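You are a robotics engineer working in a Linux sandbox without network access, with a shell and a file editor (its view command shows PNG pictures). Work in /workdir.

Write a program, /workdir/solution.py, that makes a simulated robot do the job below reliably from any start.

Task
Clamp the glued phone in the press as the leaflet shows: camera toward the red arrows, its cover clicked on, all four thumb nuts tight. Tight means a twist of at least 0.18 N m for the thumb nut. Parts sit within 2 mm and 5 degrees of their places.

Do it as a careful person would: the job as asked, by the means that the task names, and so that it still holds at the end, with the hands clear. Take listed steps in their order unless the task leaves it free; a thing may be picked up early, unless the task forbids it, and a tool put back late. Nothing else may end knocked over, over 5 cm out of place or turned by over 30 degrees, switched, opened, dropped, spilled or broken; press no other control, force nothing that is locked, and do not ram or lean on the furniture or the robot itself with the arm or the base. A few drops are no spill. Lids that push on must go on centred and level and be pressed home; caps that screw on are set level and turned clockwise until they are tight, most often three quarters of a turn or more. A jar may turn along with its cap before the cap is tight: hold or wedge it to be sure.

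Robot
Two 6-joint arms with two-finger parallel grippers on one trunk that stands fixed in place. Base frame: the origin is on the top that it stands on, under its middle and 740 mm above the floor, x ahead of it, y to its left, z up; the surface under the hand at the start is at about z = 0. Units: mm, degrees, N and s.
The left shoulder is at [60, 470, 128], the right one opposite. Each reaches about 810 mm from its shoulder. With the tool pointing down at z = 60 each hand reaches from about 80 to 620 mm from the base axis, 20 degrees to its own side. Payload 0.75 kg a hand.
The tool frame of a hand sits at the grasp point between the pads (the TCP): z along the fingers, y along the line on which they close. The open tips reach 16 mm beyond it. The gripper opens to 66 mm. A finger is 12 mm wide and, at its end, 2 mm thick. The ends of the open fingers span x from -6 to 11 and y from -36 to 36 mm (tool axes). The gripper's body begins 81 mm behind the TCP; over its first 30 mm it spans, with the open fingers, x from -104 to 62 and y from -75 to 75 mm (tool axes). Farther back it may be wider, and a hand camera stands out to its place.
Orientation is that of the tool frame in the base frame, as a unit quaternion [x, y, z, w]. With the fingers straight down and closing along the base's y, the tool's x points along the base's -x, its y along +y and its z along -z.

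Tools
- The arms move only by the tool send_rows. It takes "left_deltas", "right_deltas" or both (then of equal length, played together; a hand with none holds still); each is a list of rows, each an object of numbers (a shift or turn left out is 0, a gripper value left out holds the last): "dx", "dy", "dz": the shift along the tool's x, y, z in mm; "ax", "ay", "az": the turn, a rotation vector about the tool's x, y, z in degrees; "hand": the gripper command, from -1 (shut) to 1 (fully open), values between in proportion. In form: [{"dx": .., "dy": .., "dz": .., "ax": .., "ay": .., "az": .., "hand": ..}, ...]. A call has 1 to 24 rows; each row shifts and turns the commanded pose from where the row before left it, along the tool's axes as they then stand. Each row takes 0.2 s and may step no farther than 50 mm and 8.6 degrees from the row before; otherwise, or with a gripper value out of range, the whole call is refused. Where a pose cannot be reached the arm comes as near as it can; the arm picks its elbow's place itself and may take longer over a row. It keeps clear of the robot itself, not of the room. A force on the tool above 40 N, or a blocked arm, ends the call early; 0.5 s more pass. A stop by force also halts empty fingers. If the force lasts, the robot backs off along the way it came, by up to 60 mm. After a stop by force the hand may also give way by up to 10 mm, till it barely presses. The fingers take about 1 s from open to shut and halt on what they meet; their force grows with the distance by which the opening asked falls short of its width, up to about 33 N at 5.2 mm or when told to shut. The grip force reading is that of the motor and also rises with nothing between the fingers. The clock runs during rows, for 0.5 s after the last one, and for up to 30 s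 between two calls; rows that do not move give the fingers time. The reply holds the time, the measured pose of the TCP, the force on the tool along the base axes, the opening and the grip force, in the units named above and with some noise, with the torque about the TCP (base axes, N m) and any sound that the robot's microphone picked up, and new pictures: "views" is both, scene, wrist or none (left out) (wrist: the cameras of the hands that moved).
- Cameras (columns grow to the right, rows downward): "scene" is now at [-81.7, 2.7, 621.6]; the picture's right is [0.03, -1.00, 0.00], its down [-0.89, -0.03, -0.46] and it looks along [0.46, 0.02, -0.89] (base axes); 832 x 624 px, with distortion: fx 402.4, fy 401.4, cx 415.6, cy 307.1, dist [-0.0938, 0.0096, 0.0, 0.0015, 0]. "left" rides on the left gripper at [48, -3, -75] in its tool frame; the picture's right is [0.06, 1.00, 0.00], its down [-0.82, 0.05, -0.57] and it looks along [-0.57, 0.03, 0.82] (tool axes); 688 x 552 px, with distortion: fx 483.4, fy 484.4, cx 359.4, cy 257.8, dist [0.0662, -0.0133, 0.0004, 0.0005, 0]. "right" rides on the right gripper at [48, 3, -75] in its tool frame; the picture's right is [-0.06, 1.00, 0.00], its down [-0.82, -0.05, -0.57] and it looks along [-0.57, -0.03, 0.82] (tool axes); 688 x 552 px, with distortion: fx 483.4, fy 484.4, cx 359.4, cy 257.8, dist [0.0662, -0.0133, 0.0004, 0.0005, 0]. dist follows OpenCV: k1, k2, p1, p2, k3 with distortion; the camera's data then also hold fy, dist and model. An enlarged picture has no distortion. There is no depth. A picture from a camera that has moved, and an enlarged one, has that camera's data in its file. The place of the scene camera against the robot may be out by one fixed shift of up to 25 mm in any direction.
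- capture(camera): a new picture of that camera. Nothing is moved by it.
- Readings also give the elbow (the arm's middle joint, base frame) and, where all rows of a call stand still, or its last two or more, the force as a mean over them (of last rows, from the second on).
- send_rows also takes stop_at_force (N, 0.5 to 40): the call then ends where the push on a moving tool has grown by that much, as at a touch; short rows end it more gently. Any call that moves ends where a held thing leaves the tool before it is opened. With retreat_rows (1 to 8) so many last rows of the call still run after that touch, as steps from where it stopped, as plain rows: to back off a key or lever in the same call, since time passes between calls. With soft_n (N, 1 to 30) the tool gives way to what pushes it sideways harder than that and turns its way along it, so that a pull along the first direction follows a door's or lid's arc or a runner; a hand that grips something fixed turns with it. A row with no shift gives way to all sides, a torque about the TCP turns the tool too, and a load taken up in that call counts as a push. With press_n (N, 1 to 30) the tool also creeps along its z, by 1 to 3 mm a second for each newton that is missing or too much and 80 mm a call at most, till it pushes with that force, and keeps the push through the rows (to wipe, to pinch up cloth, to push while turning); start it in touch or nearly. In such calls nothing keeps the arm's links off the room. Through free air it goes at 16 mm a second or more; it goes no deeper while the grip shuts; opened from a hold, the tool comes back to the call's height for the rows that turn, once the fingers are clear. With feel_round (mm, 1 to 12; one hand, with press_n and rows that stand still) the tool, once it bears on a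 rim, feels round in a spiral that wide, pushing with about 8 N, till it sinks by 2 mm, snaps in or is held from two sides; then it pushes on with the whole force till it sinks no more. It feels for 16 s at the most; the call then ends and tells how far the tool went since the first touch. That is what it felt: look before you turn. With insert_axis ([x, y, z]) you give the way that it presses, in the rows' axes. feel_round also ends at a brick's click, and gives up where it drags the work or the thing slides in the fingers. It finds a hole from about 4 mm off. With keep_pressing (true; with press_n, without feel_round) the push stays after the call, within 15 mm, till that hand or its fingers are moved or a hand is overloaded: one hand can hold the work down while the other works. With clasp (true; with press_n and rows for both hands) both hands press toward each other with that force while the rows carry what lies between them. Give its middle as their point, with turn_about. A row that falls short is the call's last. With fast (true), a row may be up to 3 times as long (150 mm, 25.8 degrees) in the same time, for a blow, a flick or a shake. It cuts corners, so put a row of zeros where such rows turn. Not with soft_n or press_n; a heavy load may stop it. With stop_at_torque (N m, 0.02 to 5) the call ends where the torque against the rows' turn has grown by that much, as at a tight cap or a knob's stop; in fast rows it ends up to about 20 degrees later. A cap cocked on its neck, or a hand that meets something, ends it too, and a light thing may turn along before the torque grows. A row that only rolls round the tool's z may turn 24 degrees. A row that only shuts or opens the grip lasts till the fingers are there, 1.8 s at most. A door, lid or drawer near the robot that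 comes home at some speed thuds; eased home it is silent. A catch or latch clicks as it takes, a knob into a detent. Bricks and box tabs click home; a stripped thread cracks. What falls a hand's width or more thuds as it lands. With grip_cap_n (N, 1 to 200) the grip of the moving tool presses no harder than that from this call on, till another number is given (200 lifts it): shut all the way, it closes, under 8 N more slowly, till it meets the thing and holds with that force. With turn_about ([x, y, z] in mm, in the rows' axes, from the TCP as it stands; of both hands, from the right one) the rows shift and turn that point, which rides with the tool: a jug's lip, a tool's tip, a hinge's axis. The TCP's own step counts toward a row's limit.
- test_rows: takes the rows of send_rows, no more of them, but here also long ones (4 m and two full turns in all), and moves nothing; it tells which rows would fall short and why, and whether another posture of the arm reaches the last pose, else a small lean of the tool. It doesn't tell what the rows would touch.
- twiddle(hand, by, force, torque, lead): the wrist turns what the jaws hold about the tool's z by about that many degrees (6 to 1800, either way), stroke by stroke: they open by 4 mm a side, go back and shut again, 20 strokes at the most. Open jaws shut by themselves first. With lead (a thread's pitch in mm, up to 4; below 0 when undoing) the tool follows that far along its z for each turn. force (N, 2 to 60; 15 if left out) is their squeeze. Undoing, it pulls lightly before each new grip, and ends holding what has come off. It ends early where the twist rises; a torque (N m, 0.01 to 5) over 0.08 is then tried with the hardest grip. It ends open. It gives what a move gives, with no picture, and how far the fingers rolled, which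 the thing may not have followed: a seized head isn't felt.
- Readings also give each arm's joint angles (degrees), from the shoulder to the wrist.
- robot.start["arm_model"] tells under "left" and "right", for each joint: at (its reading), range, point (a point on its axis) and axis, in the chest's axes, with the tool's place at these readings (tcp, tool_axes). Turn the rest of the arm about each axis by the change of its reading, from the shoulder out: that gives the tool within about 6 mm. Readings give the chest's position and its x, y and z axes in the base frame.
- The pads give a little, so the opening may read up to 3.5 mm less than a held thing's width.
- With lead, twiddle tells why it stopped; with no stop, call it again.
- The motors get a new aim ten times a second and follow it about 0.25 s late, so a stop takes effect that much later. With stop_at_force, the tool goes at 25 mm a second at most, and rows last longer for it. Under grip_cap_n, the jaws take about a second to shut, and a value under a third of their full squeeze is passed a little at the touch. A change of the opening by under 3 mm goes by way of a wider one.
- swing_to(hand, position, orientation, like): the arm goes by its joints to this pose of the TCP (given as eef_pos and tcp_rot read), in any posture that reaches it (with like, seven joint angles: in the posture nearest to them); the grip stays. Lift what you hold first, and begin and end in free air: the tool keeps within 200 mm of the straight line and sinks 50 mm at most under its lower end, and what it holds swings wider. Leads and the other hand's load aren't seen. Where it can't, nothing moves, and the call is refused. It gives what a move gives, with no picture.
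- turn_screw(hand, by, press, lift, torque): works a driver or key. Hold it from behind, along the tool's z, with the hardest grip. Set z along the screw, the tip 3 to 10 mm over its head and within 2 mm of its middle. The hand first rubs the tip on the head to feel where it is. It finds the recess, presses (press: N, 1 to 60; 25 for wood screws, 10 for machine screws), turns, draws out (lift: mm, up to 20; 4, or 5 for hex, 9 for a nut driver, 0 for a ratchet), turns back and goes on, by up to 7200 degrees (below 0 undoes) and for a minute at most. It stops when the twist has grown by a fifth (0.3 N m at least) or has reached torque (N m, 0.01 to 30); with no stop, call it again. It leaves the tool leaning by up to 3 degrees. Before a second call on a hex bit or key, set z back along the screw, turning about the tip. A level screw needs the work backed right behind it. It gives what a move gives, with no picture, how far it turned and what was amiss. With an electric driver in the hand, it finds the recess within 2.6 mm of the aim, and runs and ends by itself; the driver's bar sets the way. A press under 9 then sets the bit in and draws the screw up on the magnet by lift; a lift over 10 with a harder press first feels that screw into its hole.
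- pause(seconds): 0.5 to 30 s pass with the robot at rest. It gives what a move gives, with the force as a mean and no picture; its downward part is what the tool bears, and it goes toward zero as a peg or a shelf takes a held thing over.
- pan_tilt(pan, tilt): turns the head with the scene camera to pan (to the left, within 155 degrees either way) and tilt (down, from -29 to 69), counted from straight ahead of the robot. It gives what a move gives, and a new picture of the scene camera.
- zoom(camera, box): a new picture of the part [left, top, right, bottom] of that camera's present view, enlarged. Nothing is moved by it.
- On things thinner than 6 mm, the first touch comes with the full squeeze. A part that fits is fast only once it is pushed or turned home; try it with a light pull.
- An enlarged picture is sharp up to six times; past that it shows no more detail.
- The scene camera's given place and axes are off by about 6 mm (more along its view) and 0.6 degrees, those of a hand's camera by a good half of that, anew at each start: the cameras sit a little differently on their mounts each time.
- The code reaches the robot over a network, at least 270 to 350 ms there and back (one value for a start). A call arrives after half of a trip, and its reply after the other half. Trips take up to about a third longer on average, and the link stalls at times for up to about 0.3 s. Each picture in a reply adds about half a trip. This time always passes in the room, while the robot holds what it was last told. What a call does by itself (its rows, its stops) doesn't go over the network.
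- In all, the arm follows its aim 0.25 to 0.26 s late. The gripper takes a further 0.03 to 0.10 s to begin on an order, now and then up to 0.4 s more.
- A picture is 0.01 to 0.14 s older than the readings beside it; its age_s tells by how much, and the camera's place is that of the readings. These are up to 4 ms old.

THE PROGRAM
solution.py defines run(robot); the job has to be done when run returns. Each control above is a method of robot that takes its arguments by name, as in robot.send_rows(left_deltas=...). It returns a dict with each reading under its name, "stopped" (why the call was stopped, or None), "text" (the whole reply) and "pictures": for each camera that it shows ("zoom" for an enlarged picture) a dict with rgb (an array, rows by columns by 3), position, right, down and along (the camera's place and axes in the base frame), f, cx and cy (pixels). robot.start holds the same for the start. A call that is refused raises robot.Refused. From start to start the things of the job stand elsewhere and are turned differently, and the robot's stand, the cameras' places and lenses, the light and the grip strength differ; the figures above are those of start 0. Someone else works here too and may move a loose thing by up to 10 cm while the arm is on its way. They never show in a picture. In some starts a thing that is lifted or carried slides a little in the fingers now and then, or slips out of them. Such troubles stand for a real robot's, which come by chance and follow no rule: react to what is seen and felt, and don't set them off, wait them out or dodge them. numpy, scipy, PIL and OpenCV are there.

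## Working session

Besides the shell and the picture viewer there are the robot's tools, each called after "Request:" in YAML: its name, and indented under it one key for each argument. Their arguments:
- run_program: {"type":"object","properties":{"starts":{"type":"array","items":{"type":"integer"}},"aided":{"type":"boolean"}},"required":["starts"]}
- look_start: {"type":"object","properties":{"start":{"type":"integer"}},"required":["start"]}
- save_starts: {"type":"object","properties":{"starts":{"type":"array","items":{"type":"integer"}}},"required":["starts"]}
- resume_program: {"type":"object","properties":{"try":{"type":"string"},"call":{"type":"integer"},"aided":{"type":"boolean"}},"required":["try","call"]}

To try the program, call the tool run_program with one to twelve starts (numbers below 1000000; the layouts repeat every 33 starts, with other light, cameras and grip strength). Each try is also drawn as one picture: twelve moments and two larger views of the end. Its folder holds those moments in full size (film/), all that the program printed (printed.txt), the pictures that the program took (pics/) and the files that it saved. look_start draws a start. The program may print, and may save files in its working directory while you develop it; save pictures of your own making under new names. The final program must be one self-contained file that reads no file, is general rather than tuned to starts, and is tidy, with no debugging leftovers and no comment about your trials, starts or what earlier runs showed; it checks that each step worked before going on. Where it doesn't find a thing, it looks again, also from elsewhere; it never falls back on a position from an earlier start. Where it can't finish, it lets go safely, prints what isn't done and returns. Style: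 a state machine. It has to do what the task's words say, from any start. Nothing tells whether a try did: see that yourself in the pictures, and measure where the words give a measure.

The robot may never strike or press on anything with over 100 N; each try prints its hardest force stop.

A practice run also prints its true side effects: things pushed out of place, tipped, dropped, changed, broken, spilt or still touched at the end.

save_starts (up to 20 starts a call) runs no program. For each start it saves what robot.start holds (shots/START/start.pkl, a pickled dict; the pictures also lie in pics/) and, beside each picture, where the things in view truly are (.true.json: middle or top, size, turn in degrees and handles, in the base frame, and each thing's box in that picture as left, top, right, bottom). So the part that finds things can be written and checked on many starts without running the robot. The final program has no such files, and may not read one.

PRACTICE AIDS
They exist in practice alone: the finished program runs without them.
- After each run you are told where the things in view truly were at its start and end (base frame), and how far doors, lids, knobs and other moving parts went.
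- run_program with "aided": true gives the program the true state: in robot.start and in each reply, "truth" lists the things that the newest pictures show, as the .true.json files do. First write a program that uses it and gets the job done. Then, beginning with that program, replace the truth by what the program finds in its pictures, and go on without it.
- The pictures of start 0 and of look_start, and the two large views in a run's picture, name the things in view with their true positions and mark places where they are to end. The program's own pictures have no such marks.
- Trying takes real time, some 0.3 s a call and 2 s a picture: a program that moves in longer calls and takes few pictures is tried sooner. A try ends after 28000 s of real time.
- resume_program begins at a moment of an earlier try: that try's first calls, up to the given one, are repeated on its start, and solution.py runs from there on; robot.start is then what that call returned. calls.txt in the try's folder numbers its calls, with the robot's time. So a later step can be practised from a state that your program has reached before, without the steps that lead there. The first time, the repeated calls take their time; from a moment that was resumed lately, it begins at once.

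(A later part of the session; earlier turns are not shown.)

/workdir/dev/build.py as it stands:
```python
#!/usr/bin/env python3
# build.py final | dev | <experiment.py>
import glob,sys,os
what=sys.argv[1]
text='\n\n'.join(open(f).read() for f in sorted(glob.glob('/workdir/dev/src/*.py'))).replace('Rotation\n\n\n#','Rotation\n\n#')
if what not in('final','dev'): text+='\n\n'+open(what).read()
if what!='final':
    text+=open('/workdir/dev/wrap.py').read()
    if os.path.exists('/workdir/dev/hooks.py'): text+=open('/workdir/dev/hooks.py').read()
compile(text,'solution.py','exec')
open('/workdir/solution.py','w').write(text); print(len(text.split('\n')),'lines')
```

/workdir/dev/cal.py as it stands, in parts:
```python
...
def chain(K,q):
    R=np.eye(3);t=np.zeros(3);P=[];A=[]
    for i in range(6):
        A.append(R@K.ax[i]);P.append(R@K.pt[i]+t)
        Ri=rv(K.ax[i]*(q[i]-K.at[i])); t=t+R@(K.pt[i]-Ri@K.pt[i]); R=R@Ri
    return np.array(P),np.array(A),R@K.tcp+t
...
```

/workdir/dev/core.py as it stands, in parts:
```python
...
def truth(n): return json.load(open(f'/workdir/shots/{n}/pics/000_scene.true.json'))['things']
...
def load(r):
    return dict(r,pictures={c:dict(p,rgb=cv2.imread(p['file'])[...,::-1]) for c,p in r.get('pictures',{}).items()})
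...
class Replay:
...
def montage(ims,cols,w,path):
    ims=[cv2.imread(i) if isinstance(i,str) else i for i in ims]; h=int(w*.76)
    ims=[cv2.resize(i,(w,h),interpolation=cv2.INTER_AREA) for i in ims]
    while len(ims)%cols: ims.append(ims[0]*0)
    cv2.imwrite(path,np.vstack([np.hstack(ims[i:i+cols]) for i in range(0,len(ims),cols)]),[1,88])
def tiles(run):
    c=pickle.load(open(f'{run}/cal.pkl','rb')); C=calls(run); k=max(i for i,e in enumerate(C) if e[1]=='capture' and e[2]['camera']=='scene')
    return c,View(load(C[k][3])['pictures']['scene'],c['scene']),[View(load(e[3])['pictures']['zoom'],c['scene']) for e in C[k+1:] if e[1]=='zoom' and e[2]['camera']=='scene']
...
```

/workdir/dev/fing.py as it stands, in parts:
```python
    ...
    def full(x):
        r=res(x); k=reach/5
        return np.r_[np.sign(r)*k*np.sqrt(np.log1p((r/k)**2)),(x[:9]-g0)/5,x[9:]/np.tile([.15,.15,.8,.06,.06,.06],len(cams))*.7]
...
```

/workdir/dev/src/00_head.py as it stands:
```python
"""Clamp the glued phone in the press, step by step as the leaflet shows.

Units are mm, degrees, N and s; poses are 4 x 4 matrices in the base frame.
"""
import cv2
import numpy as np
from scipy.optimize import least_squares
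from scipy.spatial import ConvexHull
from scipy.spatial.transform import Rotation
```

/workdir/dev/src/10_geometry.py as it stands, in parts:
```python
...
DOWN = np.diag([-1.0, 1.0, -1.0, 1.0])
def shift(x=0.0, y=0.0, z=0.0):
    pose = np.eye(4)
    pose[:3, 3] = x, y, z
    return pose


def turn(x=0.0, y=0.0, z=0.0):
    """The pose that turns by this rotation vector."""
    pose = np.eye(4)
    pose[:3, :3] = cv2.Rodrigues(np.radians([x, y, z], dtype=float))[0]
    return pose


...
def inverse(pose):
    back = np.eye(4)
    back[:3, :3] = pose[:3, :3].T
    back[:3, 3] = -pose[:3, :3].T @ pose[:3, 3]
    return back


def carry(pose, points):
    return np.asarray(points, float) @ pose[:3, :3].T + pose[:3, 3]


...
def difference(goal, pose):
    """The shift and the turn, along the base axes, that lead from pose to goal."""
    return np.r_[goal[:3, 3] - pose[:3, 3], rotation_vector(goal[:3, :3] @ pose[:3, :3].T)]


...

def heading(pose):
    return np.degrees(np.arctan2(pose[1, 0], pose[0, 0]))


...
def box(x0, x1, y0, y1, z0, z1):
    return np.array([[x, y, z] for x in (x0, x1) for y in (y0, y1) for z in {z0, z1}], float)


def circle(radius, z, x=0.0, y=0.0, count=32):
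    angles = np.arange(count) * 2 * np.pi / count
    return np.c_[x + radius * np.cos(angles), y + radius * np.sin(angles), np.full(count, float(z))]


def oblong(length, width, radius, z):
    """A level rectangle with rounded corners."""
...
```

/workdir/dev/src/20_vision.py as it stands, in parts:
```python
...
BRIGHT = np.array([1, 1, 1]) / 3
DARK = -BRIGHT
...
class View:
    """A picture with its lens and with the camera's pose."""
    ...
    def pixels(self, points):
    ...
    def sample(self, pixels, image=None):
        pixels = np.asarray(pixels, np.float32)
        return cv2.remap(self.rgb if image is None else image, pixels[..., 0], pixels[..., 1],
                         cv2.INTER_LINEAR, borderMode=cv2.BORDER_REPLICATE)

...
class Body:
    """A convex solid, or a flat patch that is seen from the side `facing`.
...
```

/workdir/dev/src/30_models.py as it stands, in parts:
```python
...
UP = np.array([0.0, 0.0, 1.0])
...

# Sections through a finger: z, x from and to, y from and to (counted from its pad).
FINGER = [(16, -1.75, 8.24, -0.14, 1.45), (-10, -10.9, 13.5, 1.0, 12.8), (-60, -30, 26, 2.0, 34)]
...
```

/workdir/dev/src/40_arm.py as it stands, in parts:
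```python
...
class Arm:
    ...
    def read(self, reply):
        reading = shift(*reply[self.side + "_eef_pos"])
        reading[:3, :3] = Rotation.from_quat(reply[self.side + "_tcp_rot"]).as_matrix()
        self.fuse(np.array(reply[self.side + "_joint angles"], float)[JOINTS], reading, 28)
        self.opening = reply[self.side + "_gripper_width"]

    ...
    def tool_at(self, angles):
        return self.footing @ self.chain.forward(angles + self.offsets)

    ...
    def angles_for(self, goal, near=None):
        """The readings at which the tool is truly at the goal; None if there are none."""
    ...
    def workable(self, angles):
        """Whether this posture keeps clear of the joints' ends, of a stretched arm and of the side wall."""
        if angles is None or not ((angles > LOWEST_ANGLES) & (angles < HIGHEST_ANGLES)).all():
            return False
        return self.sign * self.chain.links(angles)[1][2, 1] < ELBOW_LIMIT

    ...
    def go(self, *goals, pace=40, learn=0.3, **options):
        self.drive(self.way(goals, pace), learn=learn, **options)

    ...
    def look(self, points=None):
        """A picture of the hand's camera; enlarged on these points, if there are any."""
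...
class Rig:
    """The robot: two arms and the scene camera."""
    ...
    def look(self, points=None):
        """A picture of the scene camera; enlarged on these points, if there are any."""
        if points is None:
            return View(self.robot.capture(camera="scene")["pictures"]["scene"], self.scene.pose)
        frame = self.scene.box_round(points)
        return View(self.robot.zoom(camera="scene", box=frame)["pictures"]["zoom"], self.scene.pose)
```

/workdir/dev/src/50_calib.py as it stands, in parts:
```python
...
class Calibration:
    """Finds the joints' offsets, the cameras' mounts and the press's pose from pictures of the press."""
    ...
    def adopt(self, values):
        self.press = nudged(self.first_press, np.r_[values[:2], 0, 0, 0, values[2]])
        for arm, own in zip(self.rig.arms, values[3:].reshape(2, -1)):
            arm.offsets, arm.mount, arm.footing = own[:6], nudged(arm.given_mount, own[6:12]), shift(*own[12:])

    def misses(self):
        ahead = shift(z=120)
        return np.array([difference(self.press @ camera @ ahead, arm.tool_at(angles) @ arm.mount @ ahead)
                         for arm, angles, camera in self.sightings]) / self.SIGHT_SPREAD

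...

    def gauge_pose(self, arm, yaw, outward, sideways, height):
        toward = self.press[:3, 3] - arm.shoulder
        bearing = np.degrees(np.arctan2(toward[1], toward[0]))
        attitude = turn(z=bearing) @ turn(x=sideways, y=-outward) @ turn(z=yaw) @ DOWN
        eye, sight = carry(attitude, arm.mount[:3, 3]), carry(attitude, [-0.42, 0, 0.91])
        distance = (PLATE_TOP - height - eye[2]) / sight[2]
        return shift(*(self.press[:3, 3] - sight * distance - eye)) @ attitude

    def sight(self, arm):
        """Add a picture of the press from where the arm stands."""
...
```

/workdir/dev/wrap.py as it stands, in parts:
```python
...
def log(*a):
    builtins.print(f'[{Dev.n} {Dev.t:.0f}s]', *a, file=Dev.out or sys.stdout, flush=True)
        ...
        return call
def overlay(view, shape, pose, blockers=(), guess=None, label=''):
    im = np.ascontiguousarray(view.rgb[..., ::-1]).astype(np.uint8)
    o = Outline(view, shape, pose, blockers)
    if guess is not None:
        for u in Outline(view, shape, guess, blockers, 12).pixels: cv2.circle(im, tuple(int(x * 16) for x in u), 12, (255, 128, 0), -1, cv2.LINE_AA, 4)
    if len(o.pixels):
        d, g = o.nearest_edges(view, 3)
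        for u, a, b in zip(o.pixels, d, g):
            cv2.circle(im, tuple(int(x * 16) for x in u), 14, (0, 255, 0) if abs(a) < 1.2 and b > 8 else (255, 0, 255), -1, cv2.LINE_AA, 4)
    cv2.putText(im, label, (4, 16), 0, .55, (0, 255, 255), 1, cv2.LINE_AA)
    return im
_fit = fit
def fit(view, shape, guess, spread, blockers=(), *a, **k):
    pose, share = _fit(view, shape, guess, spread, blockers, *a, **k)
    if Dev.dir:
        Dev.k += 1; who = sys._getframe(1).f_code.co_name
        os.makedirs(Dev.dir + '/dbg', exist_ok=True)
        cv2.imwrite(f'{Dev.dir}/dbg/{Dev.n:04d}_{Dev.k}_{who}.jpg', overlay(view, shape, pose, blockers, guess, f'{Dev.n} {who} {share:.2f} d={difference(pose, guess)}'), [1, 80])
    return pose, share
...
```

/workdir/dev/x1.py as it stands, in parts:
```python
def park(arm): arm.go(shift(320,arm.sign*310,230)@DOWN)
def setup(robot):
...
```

View /workdir/tmp/a.jpg

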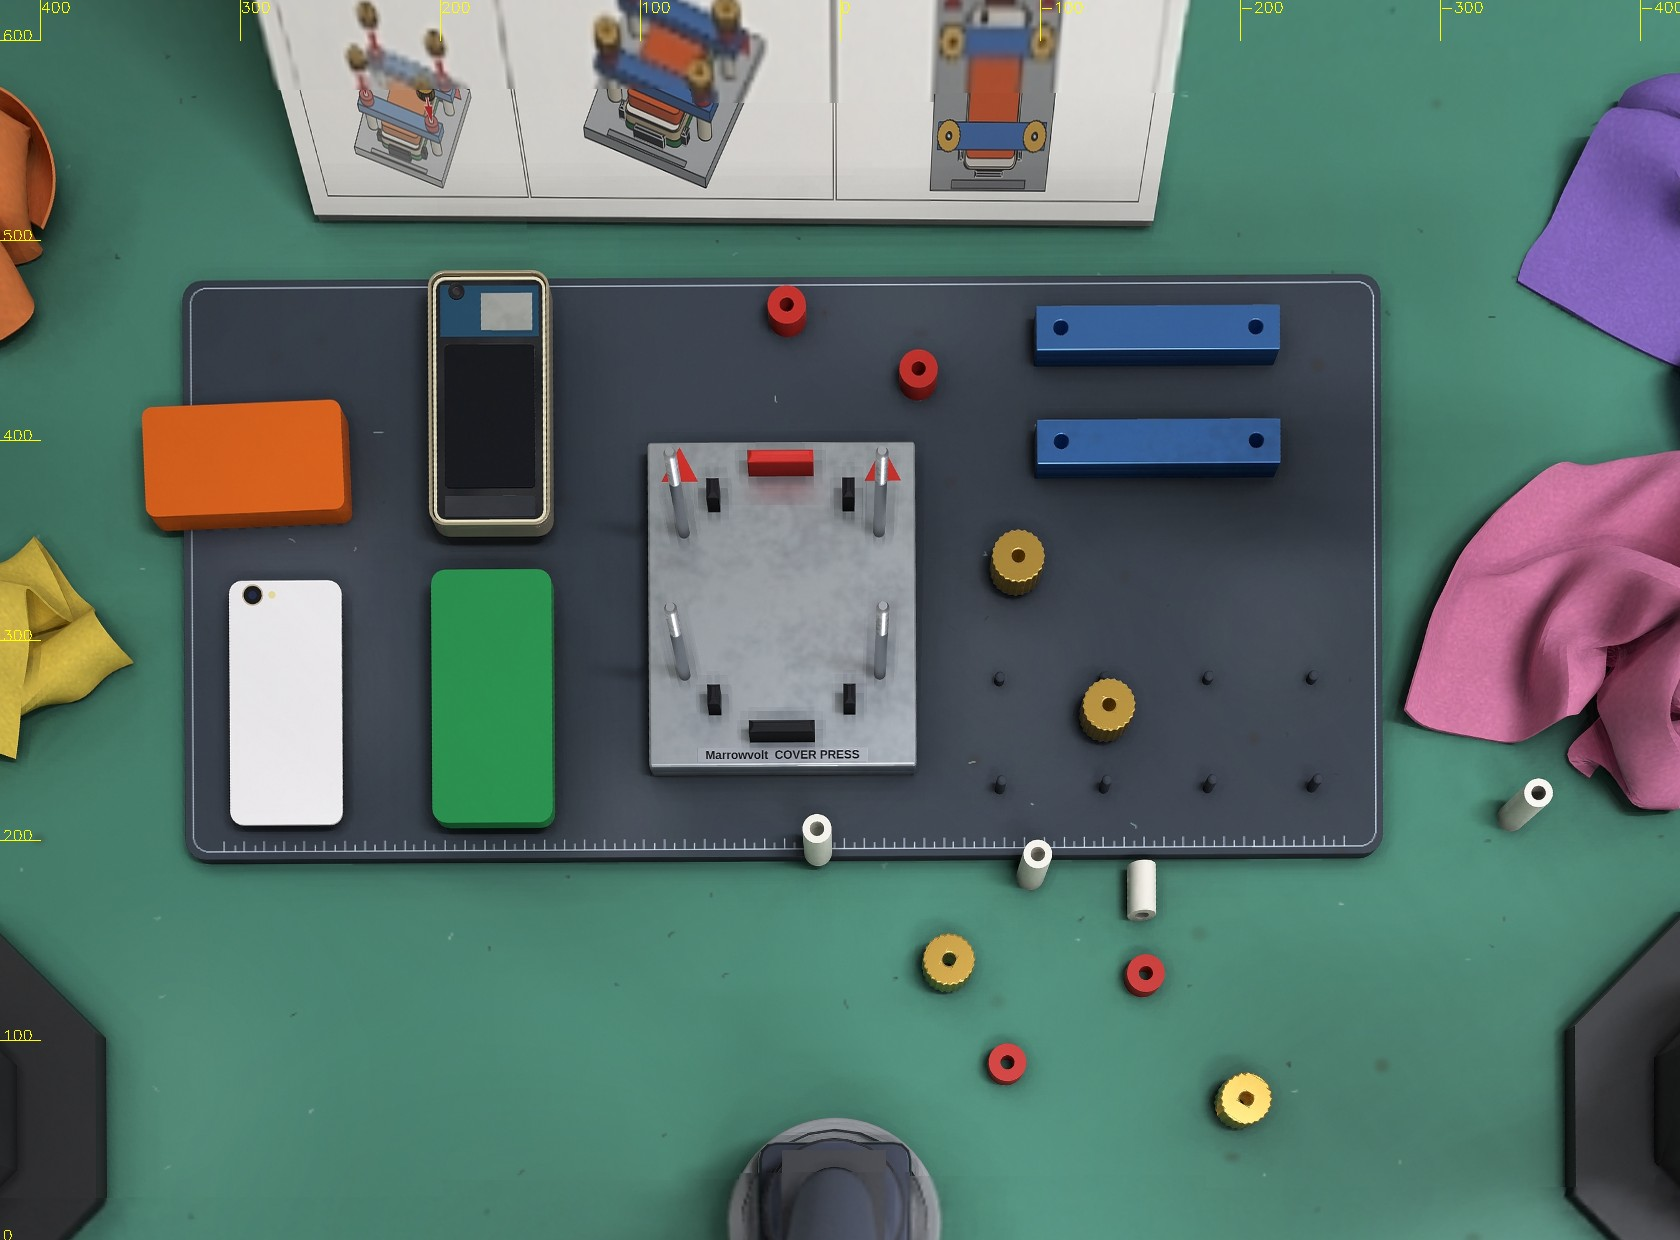

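```bash
cd /workdir
cat > tmp/t2.py <<'EOF'
exec(open('/workdir/dev/core.py').read())
for st,y in((0,117),(5,167),(10,167),(6,217)):
    run=f'runs/009_start{st}'; rp=Replay(run); rig=Rig(rp); c=pickle.load(open(f'{run}/cal.pkl','rb'))
    cal=Calibration(rig,c['press']); t=time.time()
    for i,(n,name,kw,r) in enumerate(rp.C[:45]):
        if 'left_eef_pos' in r:
            for a in rig.arms: a.read(r)
        elif name=='capture':
            rp.i=i; cal.sight(rig.arms[kw['camera']=='right'])
    print(st,cal.press[:3,3]-[0,y,0],round(heading(cal.press),2),len(cal.sightings),'rms',np.sqrt((cal.misses()**2).mean(0))*cal.SIGHT_SPREAD,time.time()-t)
    for own in cal.values[3:].reshape(2,-1): print(own)
    c['scene']=cal.press@inverse(c['press'])@c['scene']; c['press']=cal.press; c['values']=cal.values
    pickle.dump(c,open(f'{run}/cal.pkl','wb'))
EOF
python3 tmp/t2.py
```

```text
0 [ 310.90 -146.63   16.00] -0.89 18 rms [0.18 0.22 0.61 0.09 0.14 0.03] 29.257332801818848
[ 1.05  0.08 -0.07 -0.93 -2.22  0.97  1.41  2.36 -3.31  0.28  0.06 -0.04 -0.01 -0.84 -0.14]
[-0.47  0.33 -0.17 -1.51  2.15  2.12  0.43 -0.81 -2.49  0.00 -0.20  0.04  0.01  0.84 -0.63]
5 [ 312.68 -137.37   16.00] 0.31 18 rms [0.21 0.20 0.47 0.07 0.10 0.04] 26.909833908081055
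[ 0.08  0.21 -0.07 -1.81  0.67 -3.19 -0.45 -0.11 -4.19 -0.07  0.11  0.04  0.00  0.70 -0.46]
[ 0.16  0.20 -0.66  1.19 -0.87  2.97 -0.03  0.89 -0.88 -0.45  0.12  0.03 -0.00 -0.70 -0.16]
10 [ 304.13 -142.81   16.00] -0.16 18 rms [0.24 0.28 0.37 0.11 0.09 0.05] 27.845848083496094
[ 0.24 -0.06 -0.28  0.09  1.33 -0.38 -2.60 -0.71  0.31  0.19 -0.13  0.02 -0.00  0.32 -1.55]
[-0.41 -0.42  0.31  0.99  1.03 -0.51  1.95 -2.64 -3.18  0.28  0.17  0.02  0.01 -0.31  0.23]
6 [ 305.55 -143.51   16.00] 0.24 18 rms [0.17 0.21 0.32 0.12 0.07 0.05] 28.862449407577515
[-2.56 -0.30 -0.01  7.34  1.71 -1.18  2.39 -0.77  3.47 -0.13 -0.41  0.02  0.03  2.70 -1.25]
[ 0.56 -0.06  0.15 -0.66  0.68 -0.67  1.80 -1.37  3.95 -0.18  0.20  0.01 -0.03 -2.70 -0.66]
```

```bash
cd /workdir
python3 - <<'EOF'
s=open('dev/src/50_calib.py').read()
i=s.index('    def misses(self)'); j=s.index('    def gauge_pose')
s=s[:i]+'''    def equations(self, arm, angles, camera):
        """How far a sighting is from the model, 120 mm ahead of the camera, and how the values change that."""
        seen, eye = self.press @ camera @ shift(z=120), arm.tool_at(angles) @ arm.mount
        ahead = eye @ shift(z=120)
        tool, by_joints = arm.chain.rates(angles + arm.offsets, carry(arm.mount, [0, 0, 120]))
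        by_press = np.zeros((6, 3))
        by_press[:2, :2], by_press[:, 2] = np.eye(2), turning(UP, seen[:3, 3] - self.press[:3, 3])
        by_mount = [np.r_[axis, 0, 0, 0] for axis in tool[:3, :3].T]
        by_mount += [turning(axis, ahead[:3, 3] - eye[:3, 3]) for axis in tool[:3, :3].T]
        by_arm = np.c_[by_joints, np.array(by_mount).T, np.eye(6)[:, :3]]
        rates = np.hstack([-by_press] + [by_arm * (other is arm) for other in self.rig.arms])
        return difference(seen, ahead) / self.SIGHT_SPREAD, rates / self.SIGHT_SPREAD[:, None]

    def solve(self):
        spread = np.r_[self.PRESS_SPREAD, self.ARM_SPREAD, self.ARM_SPREAD]
        for softness in (100, 30, 10, 3, 3):
            misses, rates = map(np.concatenate, zip(*(self.equations(*entry) for entry in self.sightings)))
            weighted = rates.T / (1 + (misses / softness) ** 2)
            self.values += np.linalg.solve(weighted @ rates + np.diag(spread ** -2),
                                           weighted @ misses - self.values / spread ** 2)
            self.adopt(self.values)

'''+s[j:]
open('dev/src/50_calib.py','w').write(s)
s=open('dev/src/10_geometry.py').read()
s=s.replace('''def heading(pose)''','''def turning(axis, lever):
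    """The shift and the turn that one degree about the axis gives at the end of this lever."""
    return np.r_[np.cross(axis, lever) * np.pi / 180, axis]


def heading(pose)''')
open('dev/src/10_geometry.py','w').write(s)
s=open('dev/src/00_head.py').read().replace("from scipy.optimize import least_squares\n","")
open('dev/src/00_head.py','w').write(s)
EOF
sed -i 's/np.sqrt((cal.misses()\*\*2).mean(0))\*cal.SIGHT_SPREAD/np.sqrt((M(cal)**2).mean(0))/' tmp/t2.py dev/x1.py
echo 'def M(cal): return np.array([cal.equations(*e)[0] for e in cal.sightings])*cal.SIGHT_SPREAD' | tee -a dev/core.py >> dev/wrap.py
cat >> tmp/t2.py <<'EOF'
    if st in(0,5): print(M(cal))
    pickle.dump([(a.side,q,T) for a,q,T in cal.sightings],open(f'{run}/sight.pkl','wb'))
EOF
python3 tmp/t2.py
```

```text
0 [ 310.89 -146.59   16.00] -0.89 18 rms [0.17 0.21 0.61 0.09 0.15 0.03] 11.550593137741089
[ 1.05  0.08 -0.07 -0.92 -2.22  0.97  1.41  2.35 -3.32  0.27  0.06 -0.04 -0.01 -0.80 -0.12]
[-0.46  0.35 -0.17 -1.50  2.15  2.12  0.38 -0.79 -2.49  0.01 -0.19  0.04  0.02  0.80 -0.53]
[[-0.15 -0.06  0.00  0.06  0.02  0.00]
 [-0.06 -0.08  0.11  0.15 -0.03  0.02]
 [ 0.16 -0.06  0.24 -0.08  0.02 -0.00]
 [ 0.02  0.16  0.37 -0.10 -0.03 -0.01]
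 [ 0.09 -0.06  0.32  0.17  0.05 -0.04]
 [ 0.03  0.07  0.39 -0.03  0.03 -0.00]
 [ 0.22  0.13 -0.48  0.04 -0.20  0.06]
 [-0.03  0.02 -0.62 -0.14 -0.14  0.03]
 [-0.29 -0.18 -0.77 -0.02 -0.17  0.01]
 [-0.00  0.18  0.11 -0.08  0.02 -0.02]
 [ 0.24  0.44  0.76  0.03  0.01 -0.06]
 [-0.21 -0.36 -1.62 -0.04 -0.41 -0.01]
 [ 0.04 -0.01 -0.37  0.04 -0.24 -0.07]
 [-0.06 -0.08 -0.51 -0.14 -0.22 -0.03]
 [-0.00 -0.55 -0.38 -0.06  0.03  0.02]
 [ 0.22  0.01  1.08  0.05 -0.07  0.00]
 [ 0.14  0.17  0.18 -0.15 -0.15 -0.01]
 [-0.42  0.19  0.26 -0.04 -0.06 -0.04]]
5 [ 312.67 -137.38   16.00] 0.31 18 rms [0.21 0.20 0.47 0.07 0.10 0.04] 12.274164915084839
[ 0.09  0.21 -0.06 -1.81  0.66 -3.18 -0.46 -0.11 -4.19 -0.07  0.11  0.05  0.00  0.67 -0.43]
[ 0.16  0.18 -0.65  1.19 -0.87  2.97 -0.02  0.90 -0.90 -0.45  0.12  0.03 -0.00 -0.67 -0.23]
[[ 0.03 -0.12  0.35  0.01  0.04  0.03]
 [ 0.19  0.15 -0.26  0.01 -0.03 -0.00]
 [ 0.19  0.01  0.56 -0.02 -0.06 -0.04]
 [-0.01  0.21  0.16  0.00 -0.14  0.02]
 [-0.12 -0.11  0.51  0.12 -0.02  0.00]
 [ 0.26 -0.07  0.40 -0.06  0.07  0.01]
 [ 0.01  0.17 -0.93  0.09 -0.21  0.02]
 [-0.20  0.13 -0.55 -0.07 -0.13  0.00]
 [-0.40 -0.33 -0.92  0.05 -0.15  0.02]
 [ 0.01 -0.04 -0.19 -0.06 -0.00  0.04]
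 [ 0.04 -0.16 -0.07 -0.01  0.13  0.04]
 [ 0.44  0.27  0.05  0.10 -0.02 -0.03]
 [-0.31  0.15 -0.23  0.05  0.13  0.04]
 [ 0.03  0.21  0.42 -0.02  0.02 -0.05]
 [-0.02  0.17  0.70  0.07  0.02  0.05]
 [-0.21 -0.45 -0.22  0.11  0.05 -0.00]
 [-0.20 -0.10  0.22  0.12  0.01  0.14]
 [ 0.29 -0.17 -0.49 -0.01  0.20 -0.01]]
10 [ 304.09 -142.87   16.00] -0.17 18 rms [0.23 0.29 0.36 0.11 0.09 0.05] 11.905315399169922
[ 0.25 -0.05 -0.28  0.09  1.33 -0.38 -2.62 -0.70  0.34  0.19 -0.13  0.02 -0.01  0.32 -1.46]
[-0.40 -0.43  0.32  0.99  1.03 -0.50  1.95 -2.65 -3.17  0.27  0.17  0.03  0.01 -0.32  0.24]
6 [ 305.65 -143.55   16.00] 0.24 18 rms [0.16 0.21 0.32 0.13 0.07 0.05] 11.479297399520874
[-2.58 -0.30  0.01  7.33  1.71 -1.20  2.40 -0.73  3.46 -0.12 -0.42  0.02  0.03  2.48 -1.16]
[ 0.54 -0.10  0.19 -0.66  0.68 -0.69  1.83 -1.40  3.88 -0.18  0.20  0.01 -0.03 -2.48 -0.84]
```

```bash
cd /workdir
python3 - <<'EOF'
s=open('dev/x1.py').read()
open('dev/xs.py','w').write(s[:s.index('def run')])
EOF
cat dev/xs.py > dev/x2.py; cat >> dev/x2.py <<'EOF'
def aimcam(arm,p,bearing,lean,dist):
    att=turn(z=bearing)@turn(y=-lean)@DOWN
    eye,sight=carry(att,arm.mount[:3,3]),carry(att,arm.mount[:3,2])
    return shift(*(np.array(p)-sight*dist-eye))@att
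def run(robot):
    rig,cal=setup(robot); L,R=rig.arms
    pickle.dump(dict(scene=rig.scene.pose,press=cal.press,values=cal.values),open('cal.pkl','wb'))
    T=robot.start['truth']; T=T['things'] if isinstance(T,dict) else T
    pos=lambda n:[np.array(t['centre']) for t in T if t['name']==n]
    V=[]
    def shot(arm,p,bearing,lean,dist,tag,half):
        g=aimcam(arm,p,bearing,lean,dist)
        g=shift(z=max(0,75-g[2,3]))@g
        if not arm.workable(arm.angles_for(g)): log('skip',tag,bearing); return
        t=arm.tool; arm.go(shift(z=max(0,130-t[2,3]))@t,shift(z=130-g[2,3])@g,g)
        for pts in (None,p+box(-half,half,-half,half,0,0)):
            v=arm.look(pts); v.rgb=v.rgb.astype(np.uint8); V.append((tag,v,arm.tool,arm.opening))
    ph,cv,gp=pos('glued phone')[0],pos('white phone cover')[0],pos('green press pad')[0]
    shot(L,ph+[50,0,4],0,-25,150,'phone+',14); shot(L,ph+[-55,22,4],0,25,150,'phone-',14); shot(L,ph+[0,28,4],-90,30,150,'phoneside',14)
    shot(L,gp+[0,28,0],-90,35,170,'greenside',30); shot(L,cv+[0,26,0],-90,35,170,'coverside',30); shot(L,cv+[-55,0,0],0,35,170,'coverend',30); shot(L,cv+[48,15,0],0,-20,150,'lens',14)
    L.go(shift(z=100)@L.tool); park(L)
    bar=pos('press bar')[0]
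    shot(R,bar+[0,-48,0],0,-15,150,'bar',16); shot(R,bar+[0,0,0],0,25,170,'bar2',40)
    for n in('thumb nut','buffer ring','stop sleeve'):
        p=min(pos(n),key=lambda p:np.hypot(p[0]-250,p[1]+200))
        shot(R,p,60,-25,150,n,16); shot(R,p,60,25,150,n,16)
    shot(R,cal.press[:3,3]+[-85,-160,-8],60,30,170,'peg',20)
    shot(R,cal.press[:3,3]+[-35,-48,40],60,30,170,'stud',16)
    R.go(shift(z=100)@R.tool)
    for yaw,lean in((0,60),(90,0),(-90,0)):
        g=shift(330,-150,200)@turn(z=yaw)@turn(y=-lean)@DOWN if lean else shift(330,-150,200)@turn(z=90)@turn(y=-60)@turn(z=yaw)@DOWN
        if R.workable(R.angles_for(g)):
            R.go(g); v=rig.look(carry(R.tool,box(-110,70,-80,80,-200,20))); v.rgb=v.rgb.astype(np.uint8); V.append(('hand',v,R.tool,R.opening))
    pickle.dump([(t,v.__dict__,a,b) for t,v,a,b in V],open('views.pkl','wb'))
EOF
python3 dev/build.py dev/x2.py
```

```text
841 lines
```

Request:
run_program:
  starts: [10]
  aided: true

```text
start 10: the program ran to its end; ended at 203 s after 95 calls; force stops 0; side effects: none; picture: runs/010_start10/film.png
truly, at the start (base frame, mm): green press pad middle [263.0, 167.0, 17.0], turned -90.0 degrees; glued phone middle [407.0, 167.0, 18.0], turned -90.0 degrees; orange press pad middle [428.0, 332.0, 10.0], turned -92.0 degrees; press bar middle [389.0, -161.0, 11.0], turned -90.0 degrees; press bar middle [445.0, -161.0, 11.0], turned -90.0 degrees; stop sleeve middle [352.0, -153.0, 18.0], turned 91.0 degrees; buffer ring middle [257.0, -124.0, 10.0], turned 38.0 degrees; stop sleeve middle [144.0, 159.0, 12.0], turned -8.0 degrees; buffer ring middle [80.0, -2.0, 4.0], turned -145.0 degrees; stop sleeve middle [313.0, -200.0, 18.0], turned 106.0 degrees; buffer ring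 middle [161.0, 72.0, 4.0], turned 163.0 degrees; stop sleeve middle [172.0, -84.0, 12.0], turned -8.0 degrees; buffer ring middle [446.0, -250.0, 10.0], turned 35.0 degrees; white phone cover middle [263.0, 270.0, 15.0], turned -90.0 degrees; thumb nut middle [402.0, -247.0, 13.0], turned 88.0 degrees; thumb nut middle [188.0, -274.0, 10.0], turned 67.0 degrees
truly, at the end (base frame, mm): green press pad middle [263.0, 167.0, 17.0], turned -90.0 degrees; glued phone middle [407.0, 167.0, 18.0], turned -90.0 degrees; orange press pad middle [428.0, 332.0, 10.0], turned -92.0 degrees; press bar middle [389.0, -161.0, 11.0], turned -90.0 degrees; press bar middle [445.0, -161.0, 11.0], turned -90.0 degrees; stop sleeve middle [352.0, -153.0, 18.0], turned 91.0 degrees; buffer ring middle [257.0, -124.0, 10.0], turned 38.0 degrees; stop sleeve middle [144.0, 159.0, 12.0], turned -8.0 degrees; buffer ring middle [80.0, -2.0, 4.0], turned -145.0 degrees; stop sleeve middle [313.0, -200.0, 18.0], turned 106.0 degrees; buffer ring middle [161.0, 72.0, 4.0], turned 163.0 degrees; stop sleeve middle [172.0, -84.0, 12.0], turned -8.0 degrees; buffer ring middle [446.0, -250.0, 10.0], turned 35.0 degrees; white phone cover middle [263.0, 270.0, 15.0], turned -90.0 degrees; thumb nut middle [402.0, -247.0, 13.0], turned 88.0 degrees; thumb nut middle [188.0, -274.0, 10.0], turned 67.0 degrees
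```

```bash
cd /workdir; cat runs/010_start10/log.txt
cat >> dev/core.py <<'EOF'
def views(run):
    out=[]
    for t,d,a,b in pickle.load(open(f'{run}/views.pkl','rb')):
        v=View.__new__(View); v.__dict__.update(d); v.rgb=v.rgb.astype(np.float32); out.append((t,v,a,b))
    return out
def bgr(v,label=''):
    im=np.ascontiguousarray(v.rgb[...,::-1]).astype(np.uint8); cv2.putText(im,label,(4,20),0,.7,(0,255,255),2); return im
EOF
python3 -c "
exec(open('/workdir/dev/core.py').read())
V=views('runs/010_start10'); print([(i,t) for i,(t,*_) in enumerate(V)])
montage([bgr(V[i][1],f'{i} {V[i][0]}') for i in (1,3,5,7,9,11,13,0,4)],3,600,'tmp/a.jpg')
montage([bgr(V[i][1],f'{i} {V[i][0]}') for i in range(15,len(V)) if i%2 or V[i][0]=='hand'],4,450,'tmp/b.jpg')"
```

```text
[6 8s] scene press [291.19  24.67  26.41] [ 0.34  0.35 -0.37] 0.8201834862385321
[44 108s] press [304.09  24.45  16.00] -0.1576674704155563 18 rms [0.21 0.32 0.36 0.09 0.08 0.05]
[44 108s] [ 0.24 -0.10 -0.17  0.06  1.27 -0.37 -2.51 -0.56  0.32  0.21 -0.15  0.01 -0.02  0.22 -1.31]
[44 108s] [-0.41 -0.41  0.30  0.99  1.02 -0.51  1.90 -2.55 -3.11  0.27  0.19  0.02 -0.02 -0.21  0.48]
[44 108s] scene moved [  9.39   1.91 -12.54  -0.34  -0.35   0.21]
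[60 136s] skip coverend 0
[75 164s] skip thumb nut 60
[87 185s] skip peg 60
[95 203s] cpu 21
[(0, 'phone+'), (1, 'phone+'), (2, 'phone-'), (3, 'phone-'), (4, 'phoneside'), (5, 'phoneside'), (6, 'greenside'), (7, 'greenside'), (8, 'coverside'), (9, 'coverside'), (10, 'lens'), (11, 'lens'), (12, 'bar'), (13, 'bar'), (14, 'bar2'), (15, 'bar2'), (16, 'thumb nut'), (17, 'thumb nut'), (18, 'buffer ring'), (19, 'buffer ring'), (20, 'buffer ring'), (21, 'buffer ring'), (22, 'stop sleeve'), (23, 'stop sleeve'), (24, 'stop sleeve'), (25, 'stop sleeve'), (26, 'stud'), (27, 'stud'), (28, 'hand'), (29, 'hand')]
```

View /workdir/tmp/a.jpg

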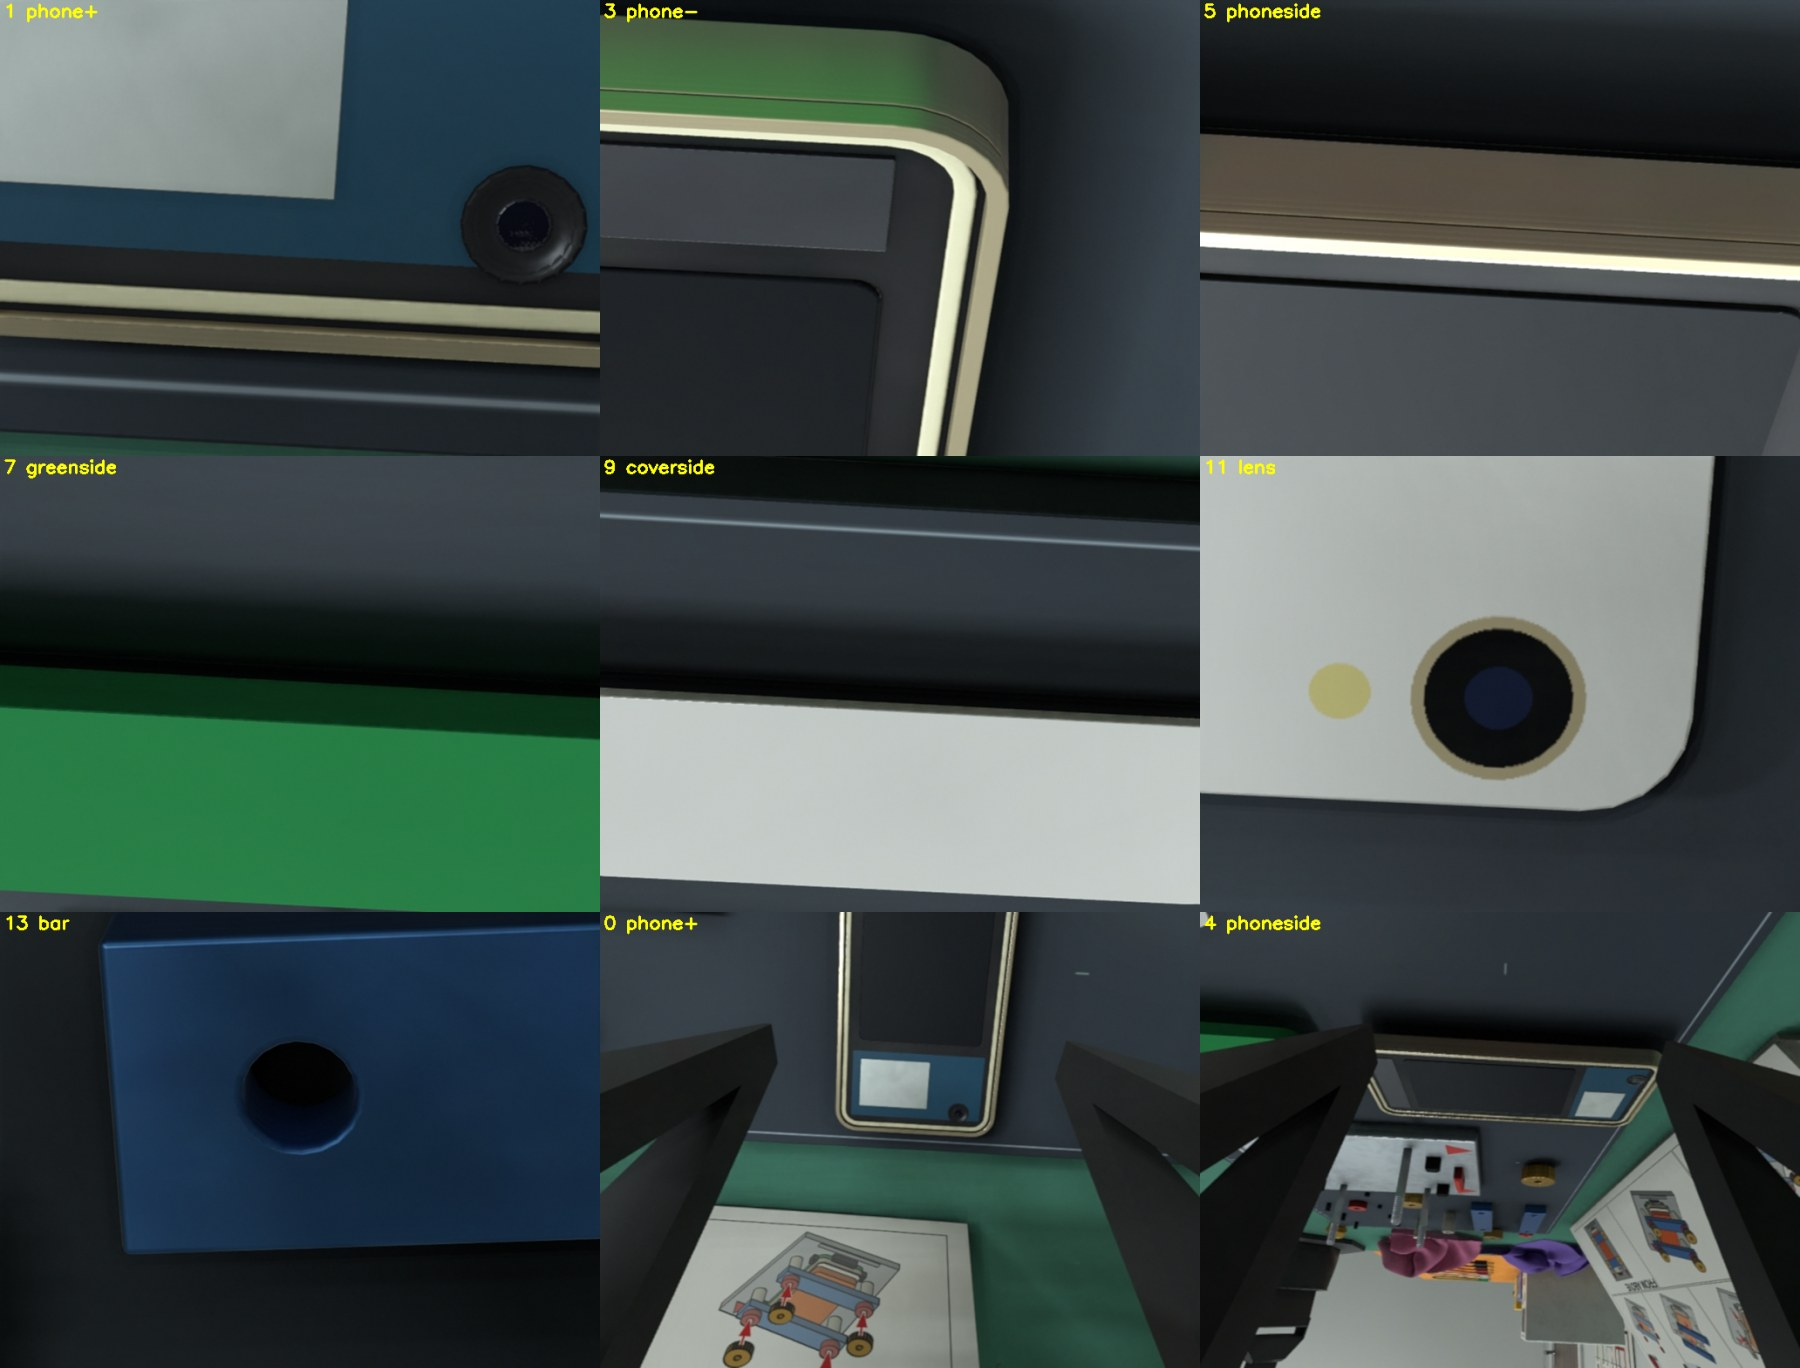

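View /workdir/tmp/b.jpg

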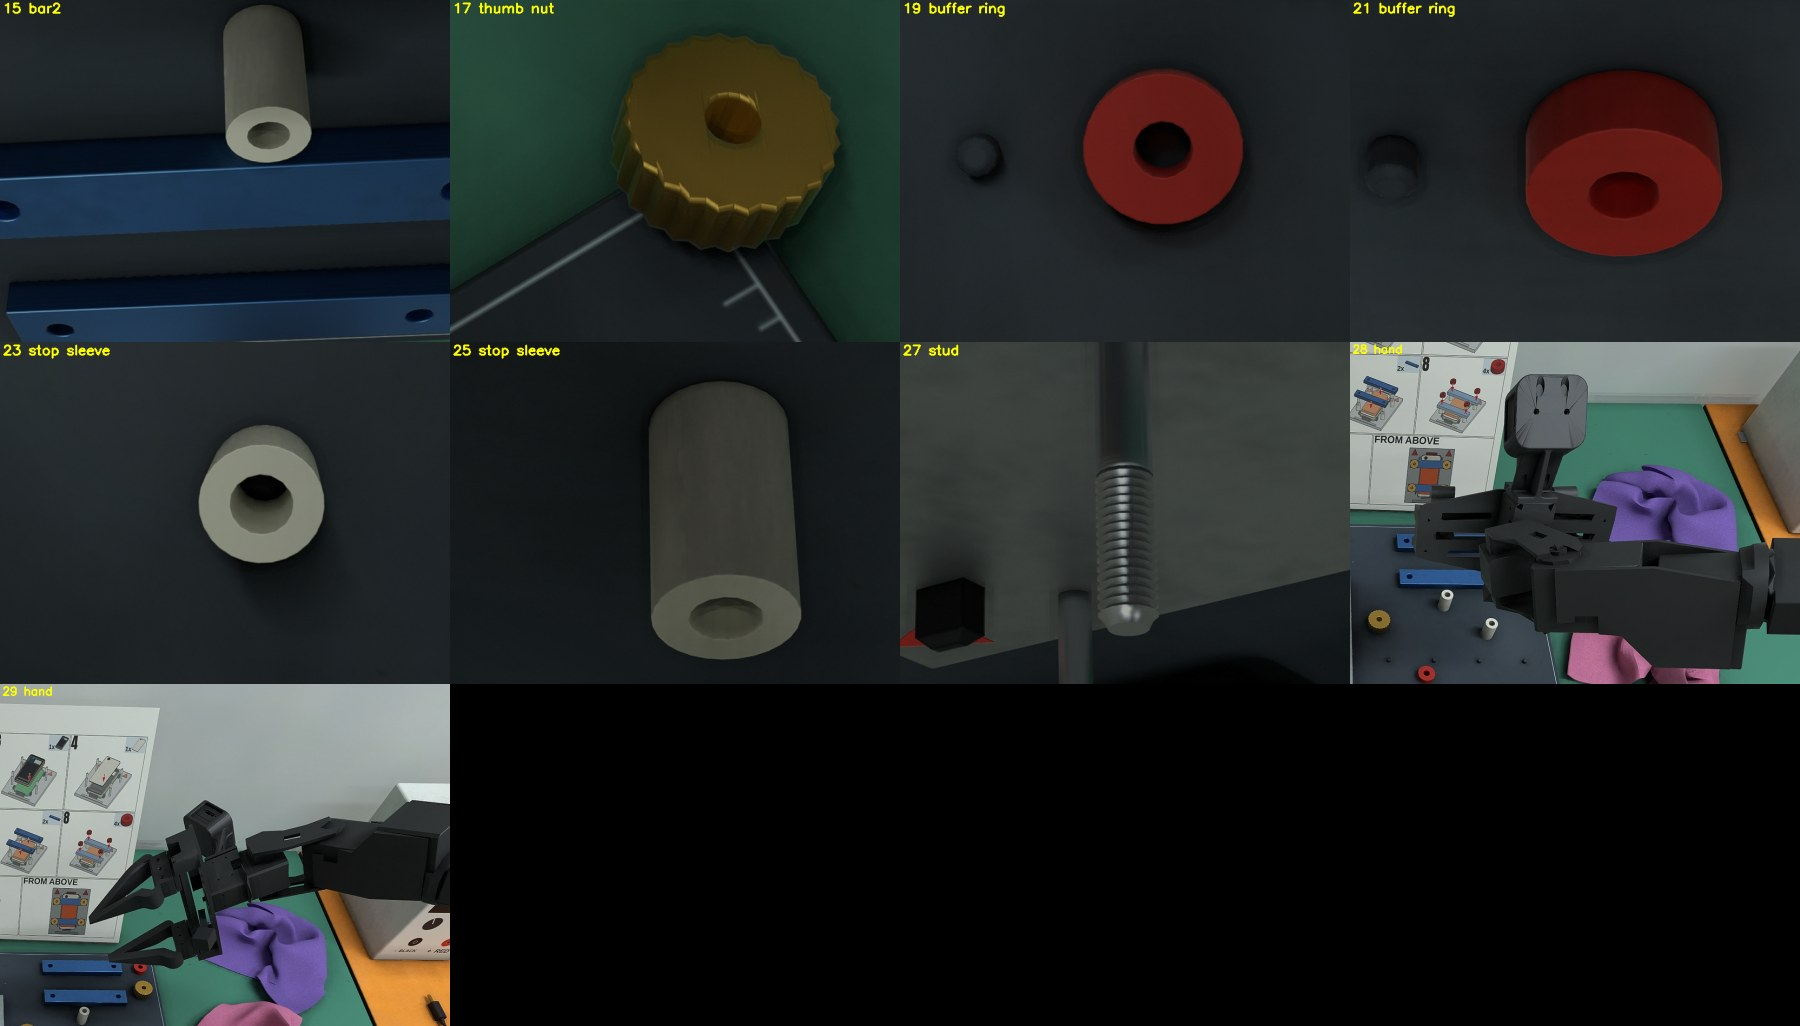

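```bash
cd /workdir
python3 - <<'EOF'
s=open('dev/src/30_models.py').read()
i=s.index('# Sections through a finger')
s=s[:i]+'''
class Kind:
    """A kind of part. Its frame lies in its middle, with x along its length or z along its hole."""

    def __init__(self, name, size, corner=None, marks=()):
        self.name, self.round = name, corner is None
        self.length, self.width, self.height = size
        self.top = self.height / 2
        face = circle(self.width / 2, self.top) if self.round else oblong(self.length, self.width, corner, self.top)
        self.corners = np.vstack([face, face * [1, 1, -1]])
        self.shape = [Body(self.corners), Body(face, facing=UP)]
        self.shape += [Body(points + [0, 0, self.top], tint, UP) for points, tint in marks]


GREEN_PAD = Kind("green pad", (124, 59, 6), 7)
PHONE = Kind("phone", (124, 59, 8), 7, [(oblong(115, 50, 3, -1), DARK), (box(34, 53, -21, 4, -1, -1), BRIGHT)])
COVER = Kind("cover", (120, 55, 1), 5, [(circle(4.5, 0, 52, 16), DARK)])
ORANGE_PAD = Kind("orange pad", (98, 54, 10), 5)
BAR = Kind("bar", (120, 22, 10), 0.5, [(circle(3.75, 0, x), None) for x in (48, -48)])
SLEEVE = Kind("sleeve", (14, 14, 25), marks=[(circle(3.5, 0), None)])
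RING = Kind("ring", (19, 19, 8), marks=[(circle(3.5, 0), None)])
NUT = Kind("nut", (25.4, 25.4, 14), marks=[(circle(3.2, 0), None)])

'''+s[i:]
open('dev/src/30_models.py','w').write(s)
EOF
cat >> dev/core.py <<'EOF'
_w=open('/workdir/dev/wrap.py').read(); exec(_w[_w.index('def overlay'):_w.index('_fit = fit')])
KINDS={'green press pad':GREEN_PAD,'glued phone':PHONE,'white phone cover':COVER,'orange press pad':ORANGE_PAD,'press bar':BAR,'stop sleeve':SLEEVE,'buffer ring':RING,'thumb nut':NUT}
EOF
cat > tmp/t4.py <<'EOF'
exec(open('/workdir/dev/core.py').read())
out=[]
for st in (5,0,6,10):
  c,s,T=tiles(f'runs/009_start{st}')
  for t in truth(st):
    k=KINDS[t['name']]; G=shift(*t['centre'])@turn(z=0 if k.round else t['yaw']+90)
    if t['tilt']>3: continue
    v=max(T,key=lambda v:-np.abs((v.pixels(G[:3,3])-[416,312])/[416,312]).max())
    P,sh=fit(v,k.shape,G,[5,5,.01,.01,.01,.01 if k.round else 2],search=6)
    print(st,k.name,G[:3,3].round(),difference(P,G)[[0,1,5]],round(sh,2))
    if st==5 and not k.round and len(out)<5 and (k is not BAR or t['centre'][0]<400):
        g=np.dstack([*np.meshgrid(np.arange(64,20,-.1),np.arange(32,-32,-.1),indexing='ij')]); g=np.dstack([g,np.full(g.shape[:2],k.top)])
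        im=np.ascontiguousarray(v.sample(v.pixels(carry(P,g)))[...,::-1]).astype(np.uint8)
        for b in k.shape[1:]: cv2.polylines(im,[cv2.convexHull(np.c_[(32-b.points[:,1])*10,(64-b.points[:,0])*10].astype(np.int32))],True,(255,0,255),1)
        out.append(im)
cv2.imwrite('tmp/a.jpg',np.vstack([np.hstack(out[:2]),np.hstack(out[2:4])]),[1,92])
EOF
python3 tmp/t4.py | awk 'NR<=32'
```

```text
5 green pad [263.00 167.00  17.00] [1.77 4.14 0.39] 1.0
5 phone [407.00 167.00  18.00] [1.77 5.07 0.32] 0.65
5 orange pad [383.00 290.00  11.00] [0.91 4.86 0.49] 1.0
5 bar [ 389.00 -161.00   11.00] [-3.11 -0.67  0.57] 0.02
5 bar [ 445.00 -161.00   11.00] [-3.46  3.83  1.04] 0.12
5 sleeve [182.00 -99.00  12.00] [ 3.55  3.97 -0.00] 0.99
5 ring [ 130.00 -155.00    4.00] [3.77 3.50 0.00] 0.97
5 sleeve [ 211.00 -342.00   12.00] [ 4.31  4.17 -0.00] 0.98
5 ring [459.00  22.00  10.00] [ 2.56  5.44 -0.00] 0.95
5 ring [ 86.00 -86.00   4.00] [3.25 3.47 0.00] 0.96
5 sleeve [192.00   8.00  18.00] [ 2.91  3.96 -0.00] 0.99
5 ring [427.00 -43.00  10.00] [2.89 5.32 0.00] 0.99
5 cover [263.00 270.00  15.00] [1.05 3.95 0.35] 0.84
5 nut [  66.00 -203.00    7.00] [3.80 3.92 0.00] 0.47
5 nut [135.00 -57.00   7.00] [ 3.28  4.23 -0.00] 0.6
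0 green pad [263.00 117.00  17.00] [ 3.08 -4.14 -0.83] 0.87
0 phone [407.00 117.00  18.00] [ 3.08 -5.96 -0.60] 0.49
0 bar [ 389.00 -211.00   11.00] [ 4.50 -1.70 -0.06] 0.08
0 bar [ 445.00 -211.00   11.00] [-6.58 -0.36  0.22] 0.12
0 sleeve [ 183.00 -212.00   12.00] [-1.78 -2.27 -0.00] 0.96
0 ring [ 478.00 -296.00   10.00] [-3.66 -6.63 -0.00] 0.98
0 sleeve [430.00 -58.00  18.00] [ 0.44 -6.24  0.00] 0.97
0 ring [ 450.00 -113.00   10.00] [-0.71 -6.43  0.00] 0.99
0 sleeve [  61.00 -196.00   12.00] [-1.57 -0.20 -0.00] 0.99
0 ring [ 335.00 -284.00   10.00] [-3.29 -4.39 -0.00] 0.97
0 sleeve [ 182.00 -137.00   12.00] [-0.64 -2.37  0.00] 0.99
0 ring [ 125.00 -138.00    4.00] [-1.04 -1.23  0.00] 0.95
0 cover [263.00 220.00  15.00] [ 4.65 -4.21 -0.85] 0.95
0 nut [107.00   5.00   7.00] [ 1.54 -1.11  0.00] 0.48
0 nut [172.00  -7.00   7.00] [ 1.32 -2.75 -0.00] 0.83
6 green pad [263.00 217.00  17.00] [-5.09 -2.00  0.29] 1.0
6 phone [407.00 217.00  18.00] [-5.09 -1.27  0.24] 0.65
```

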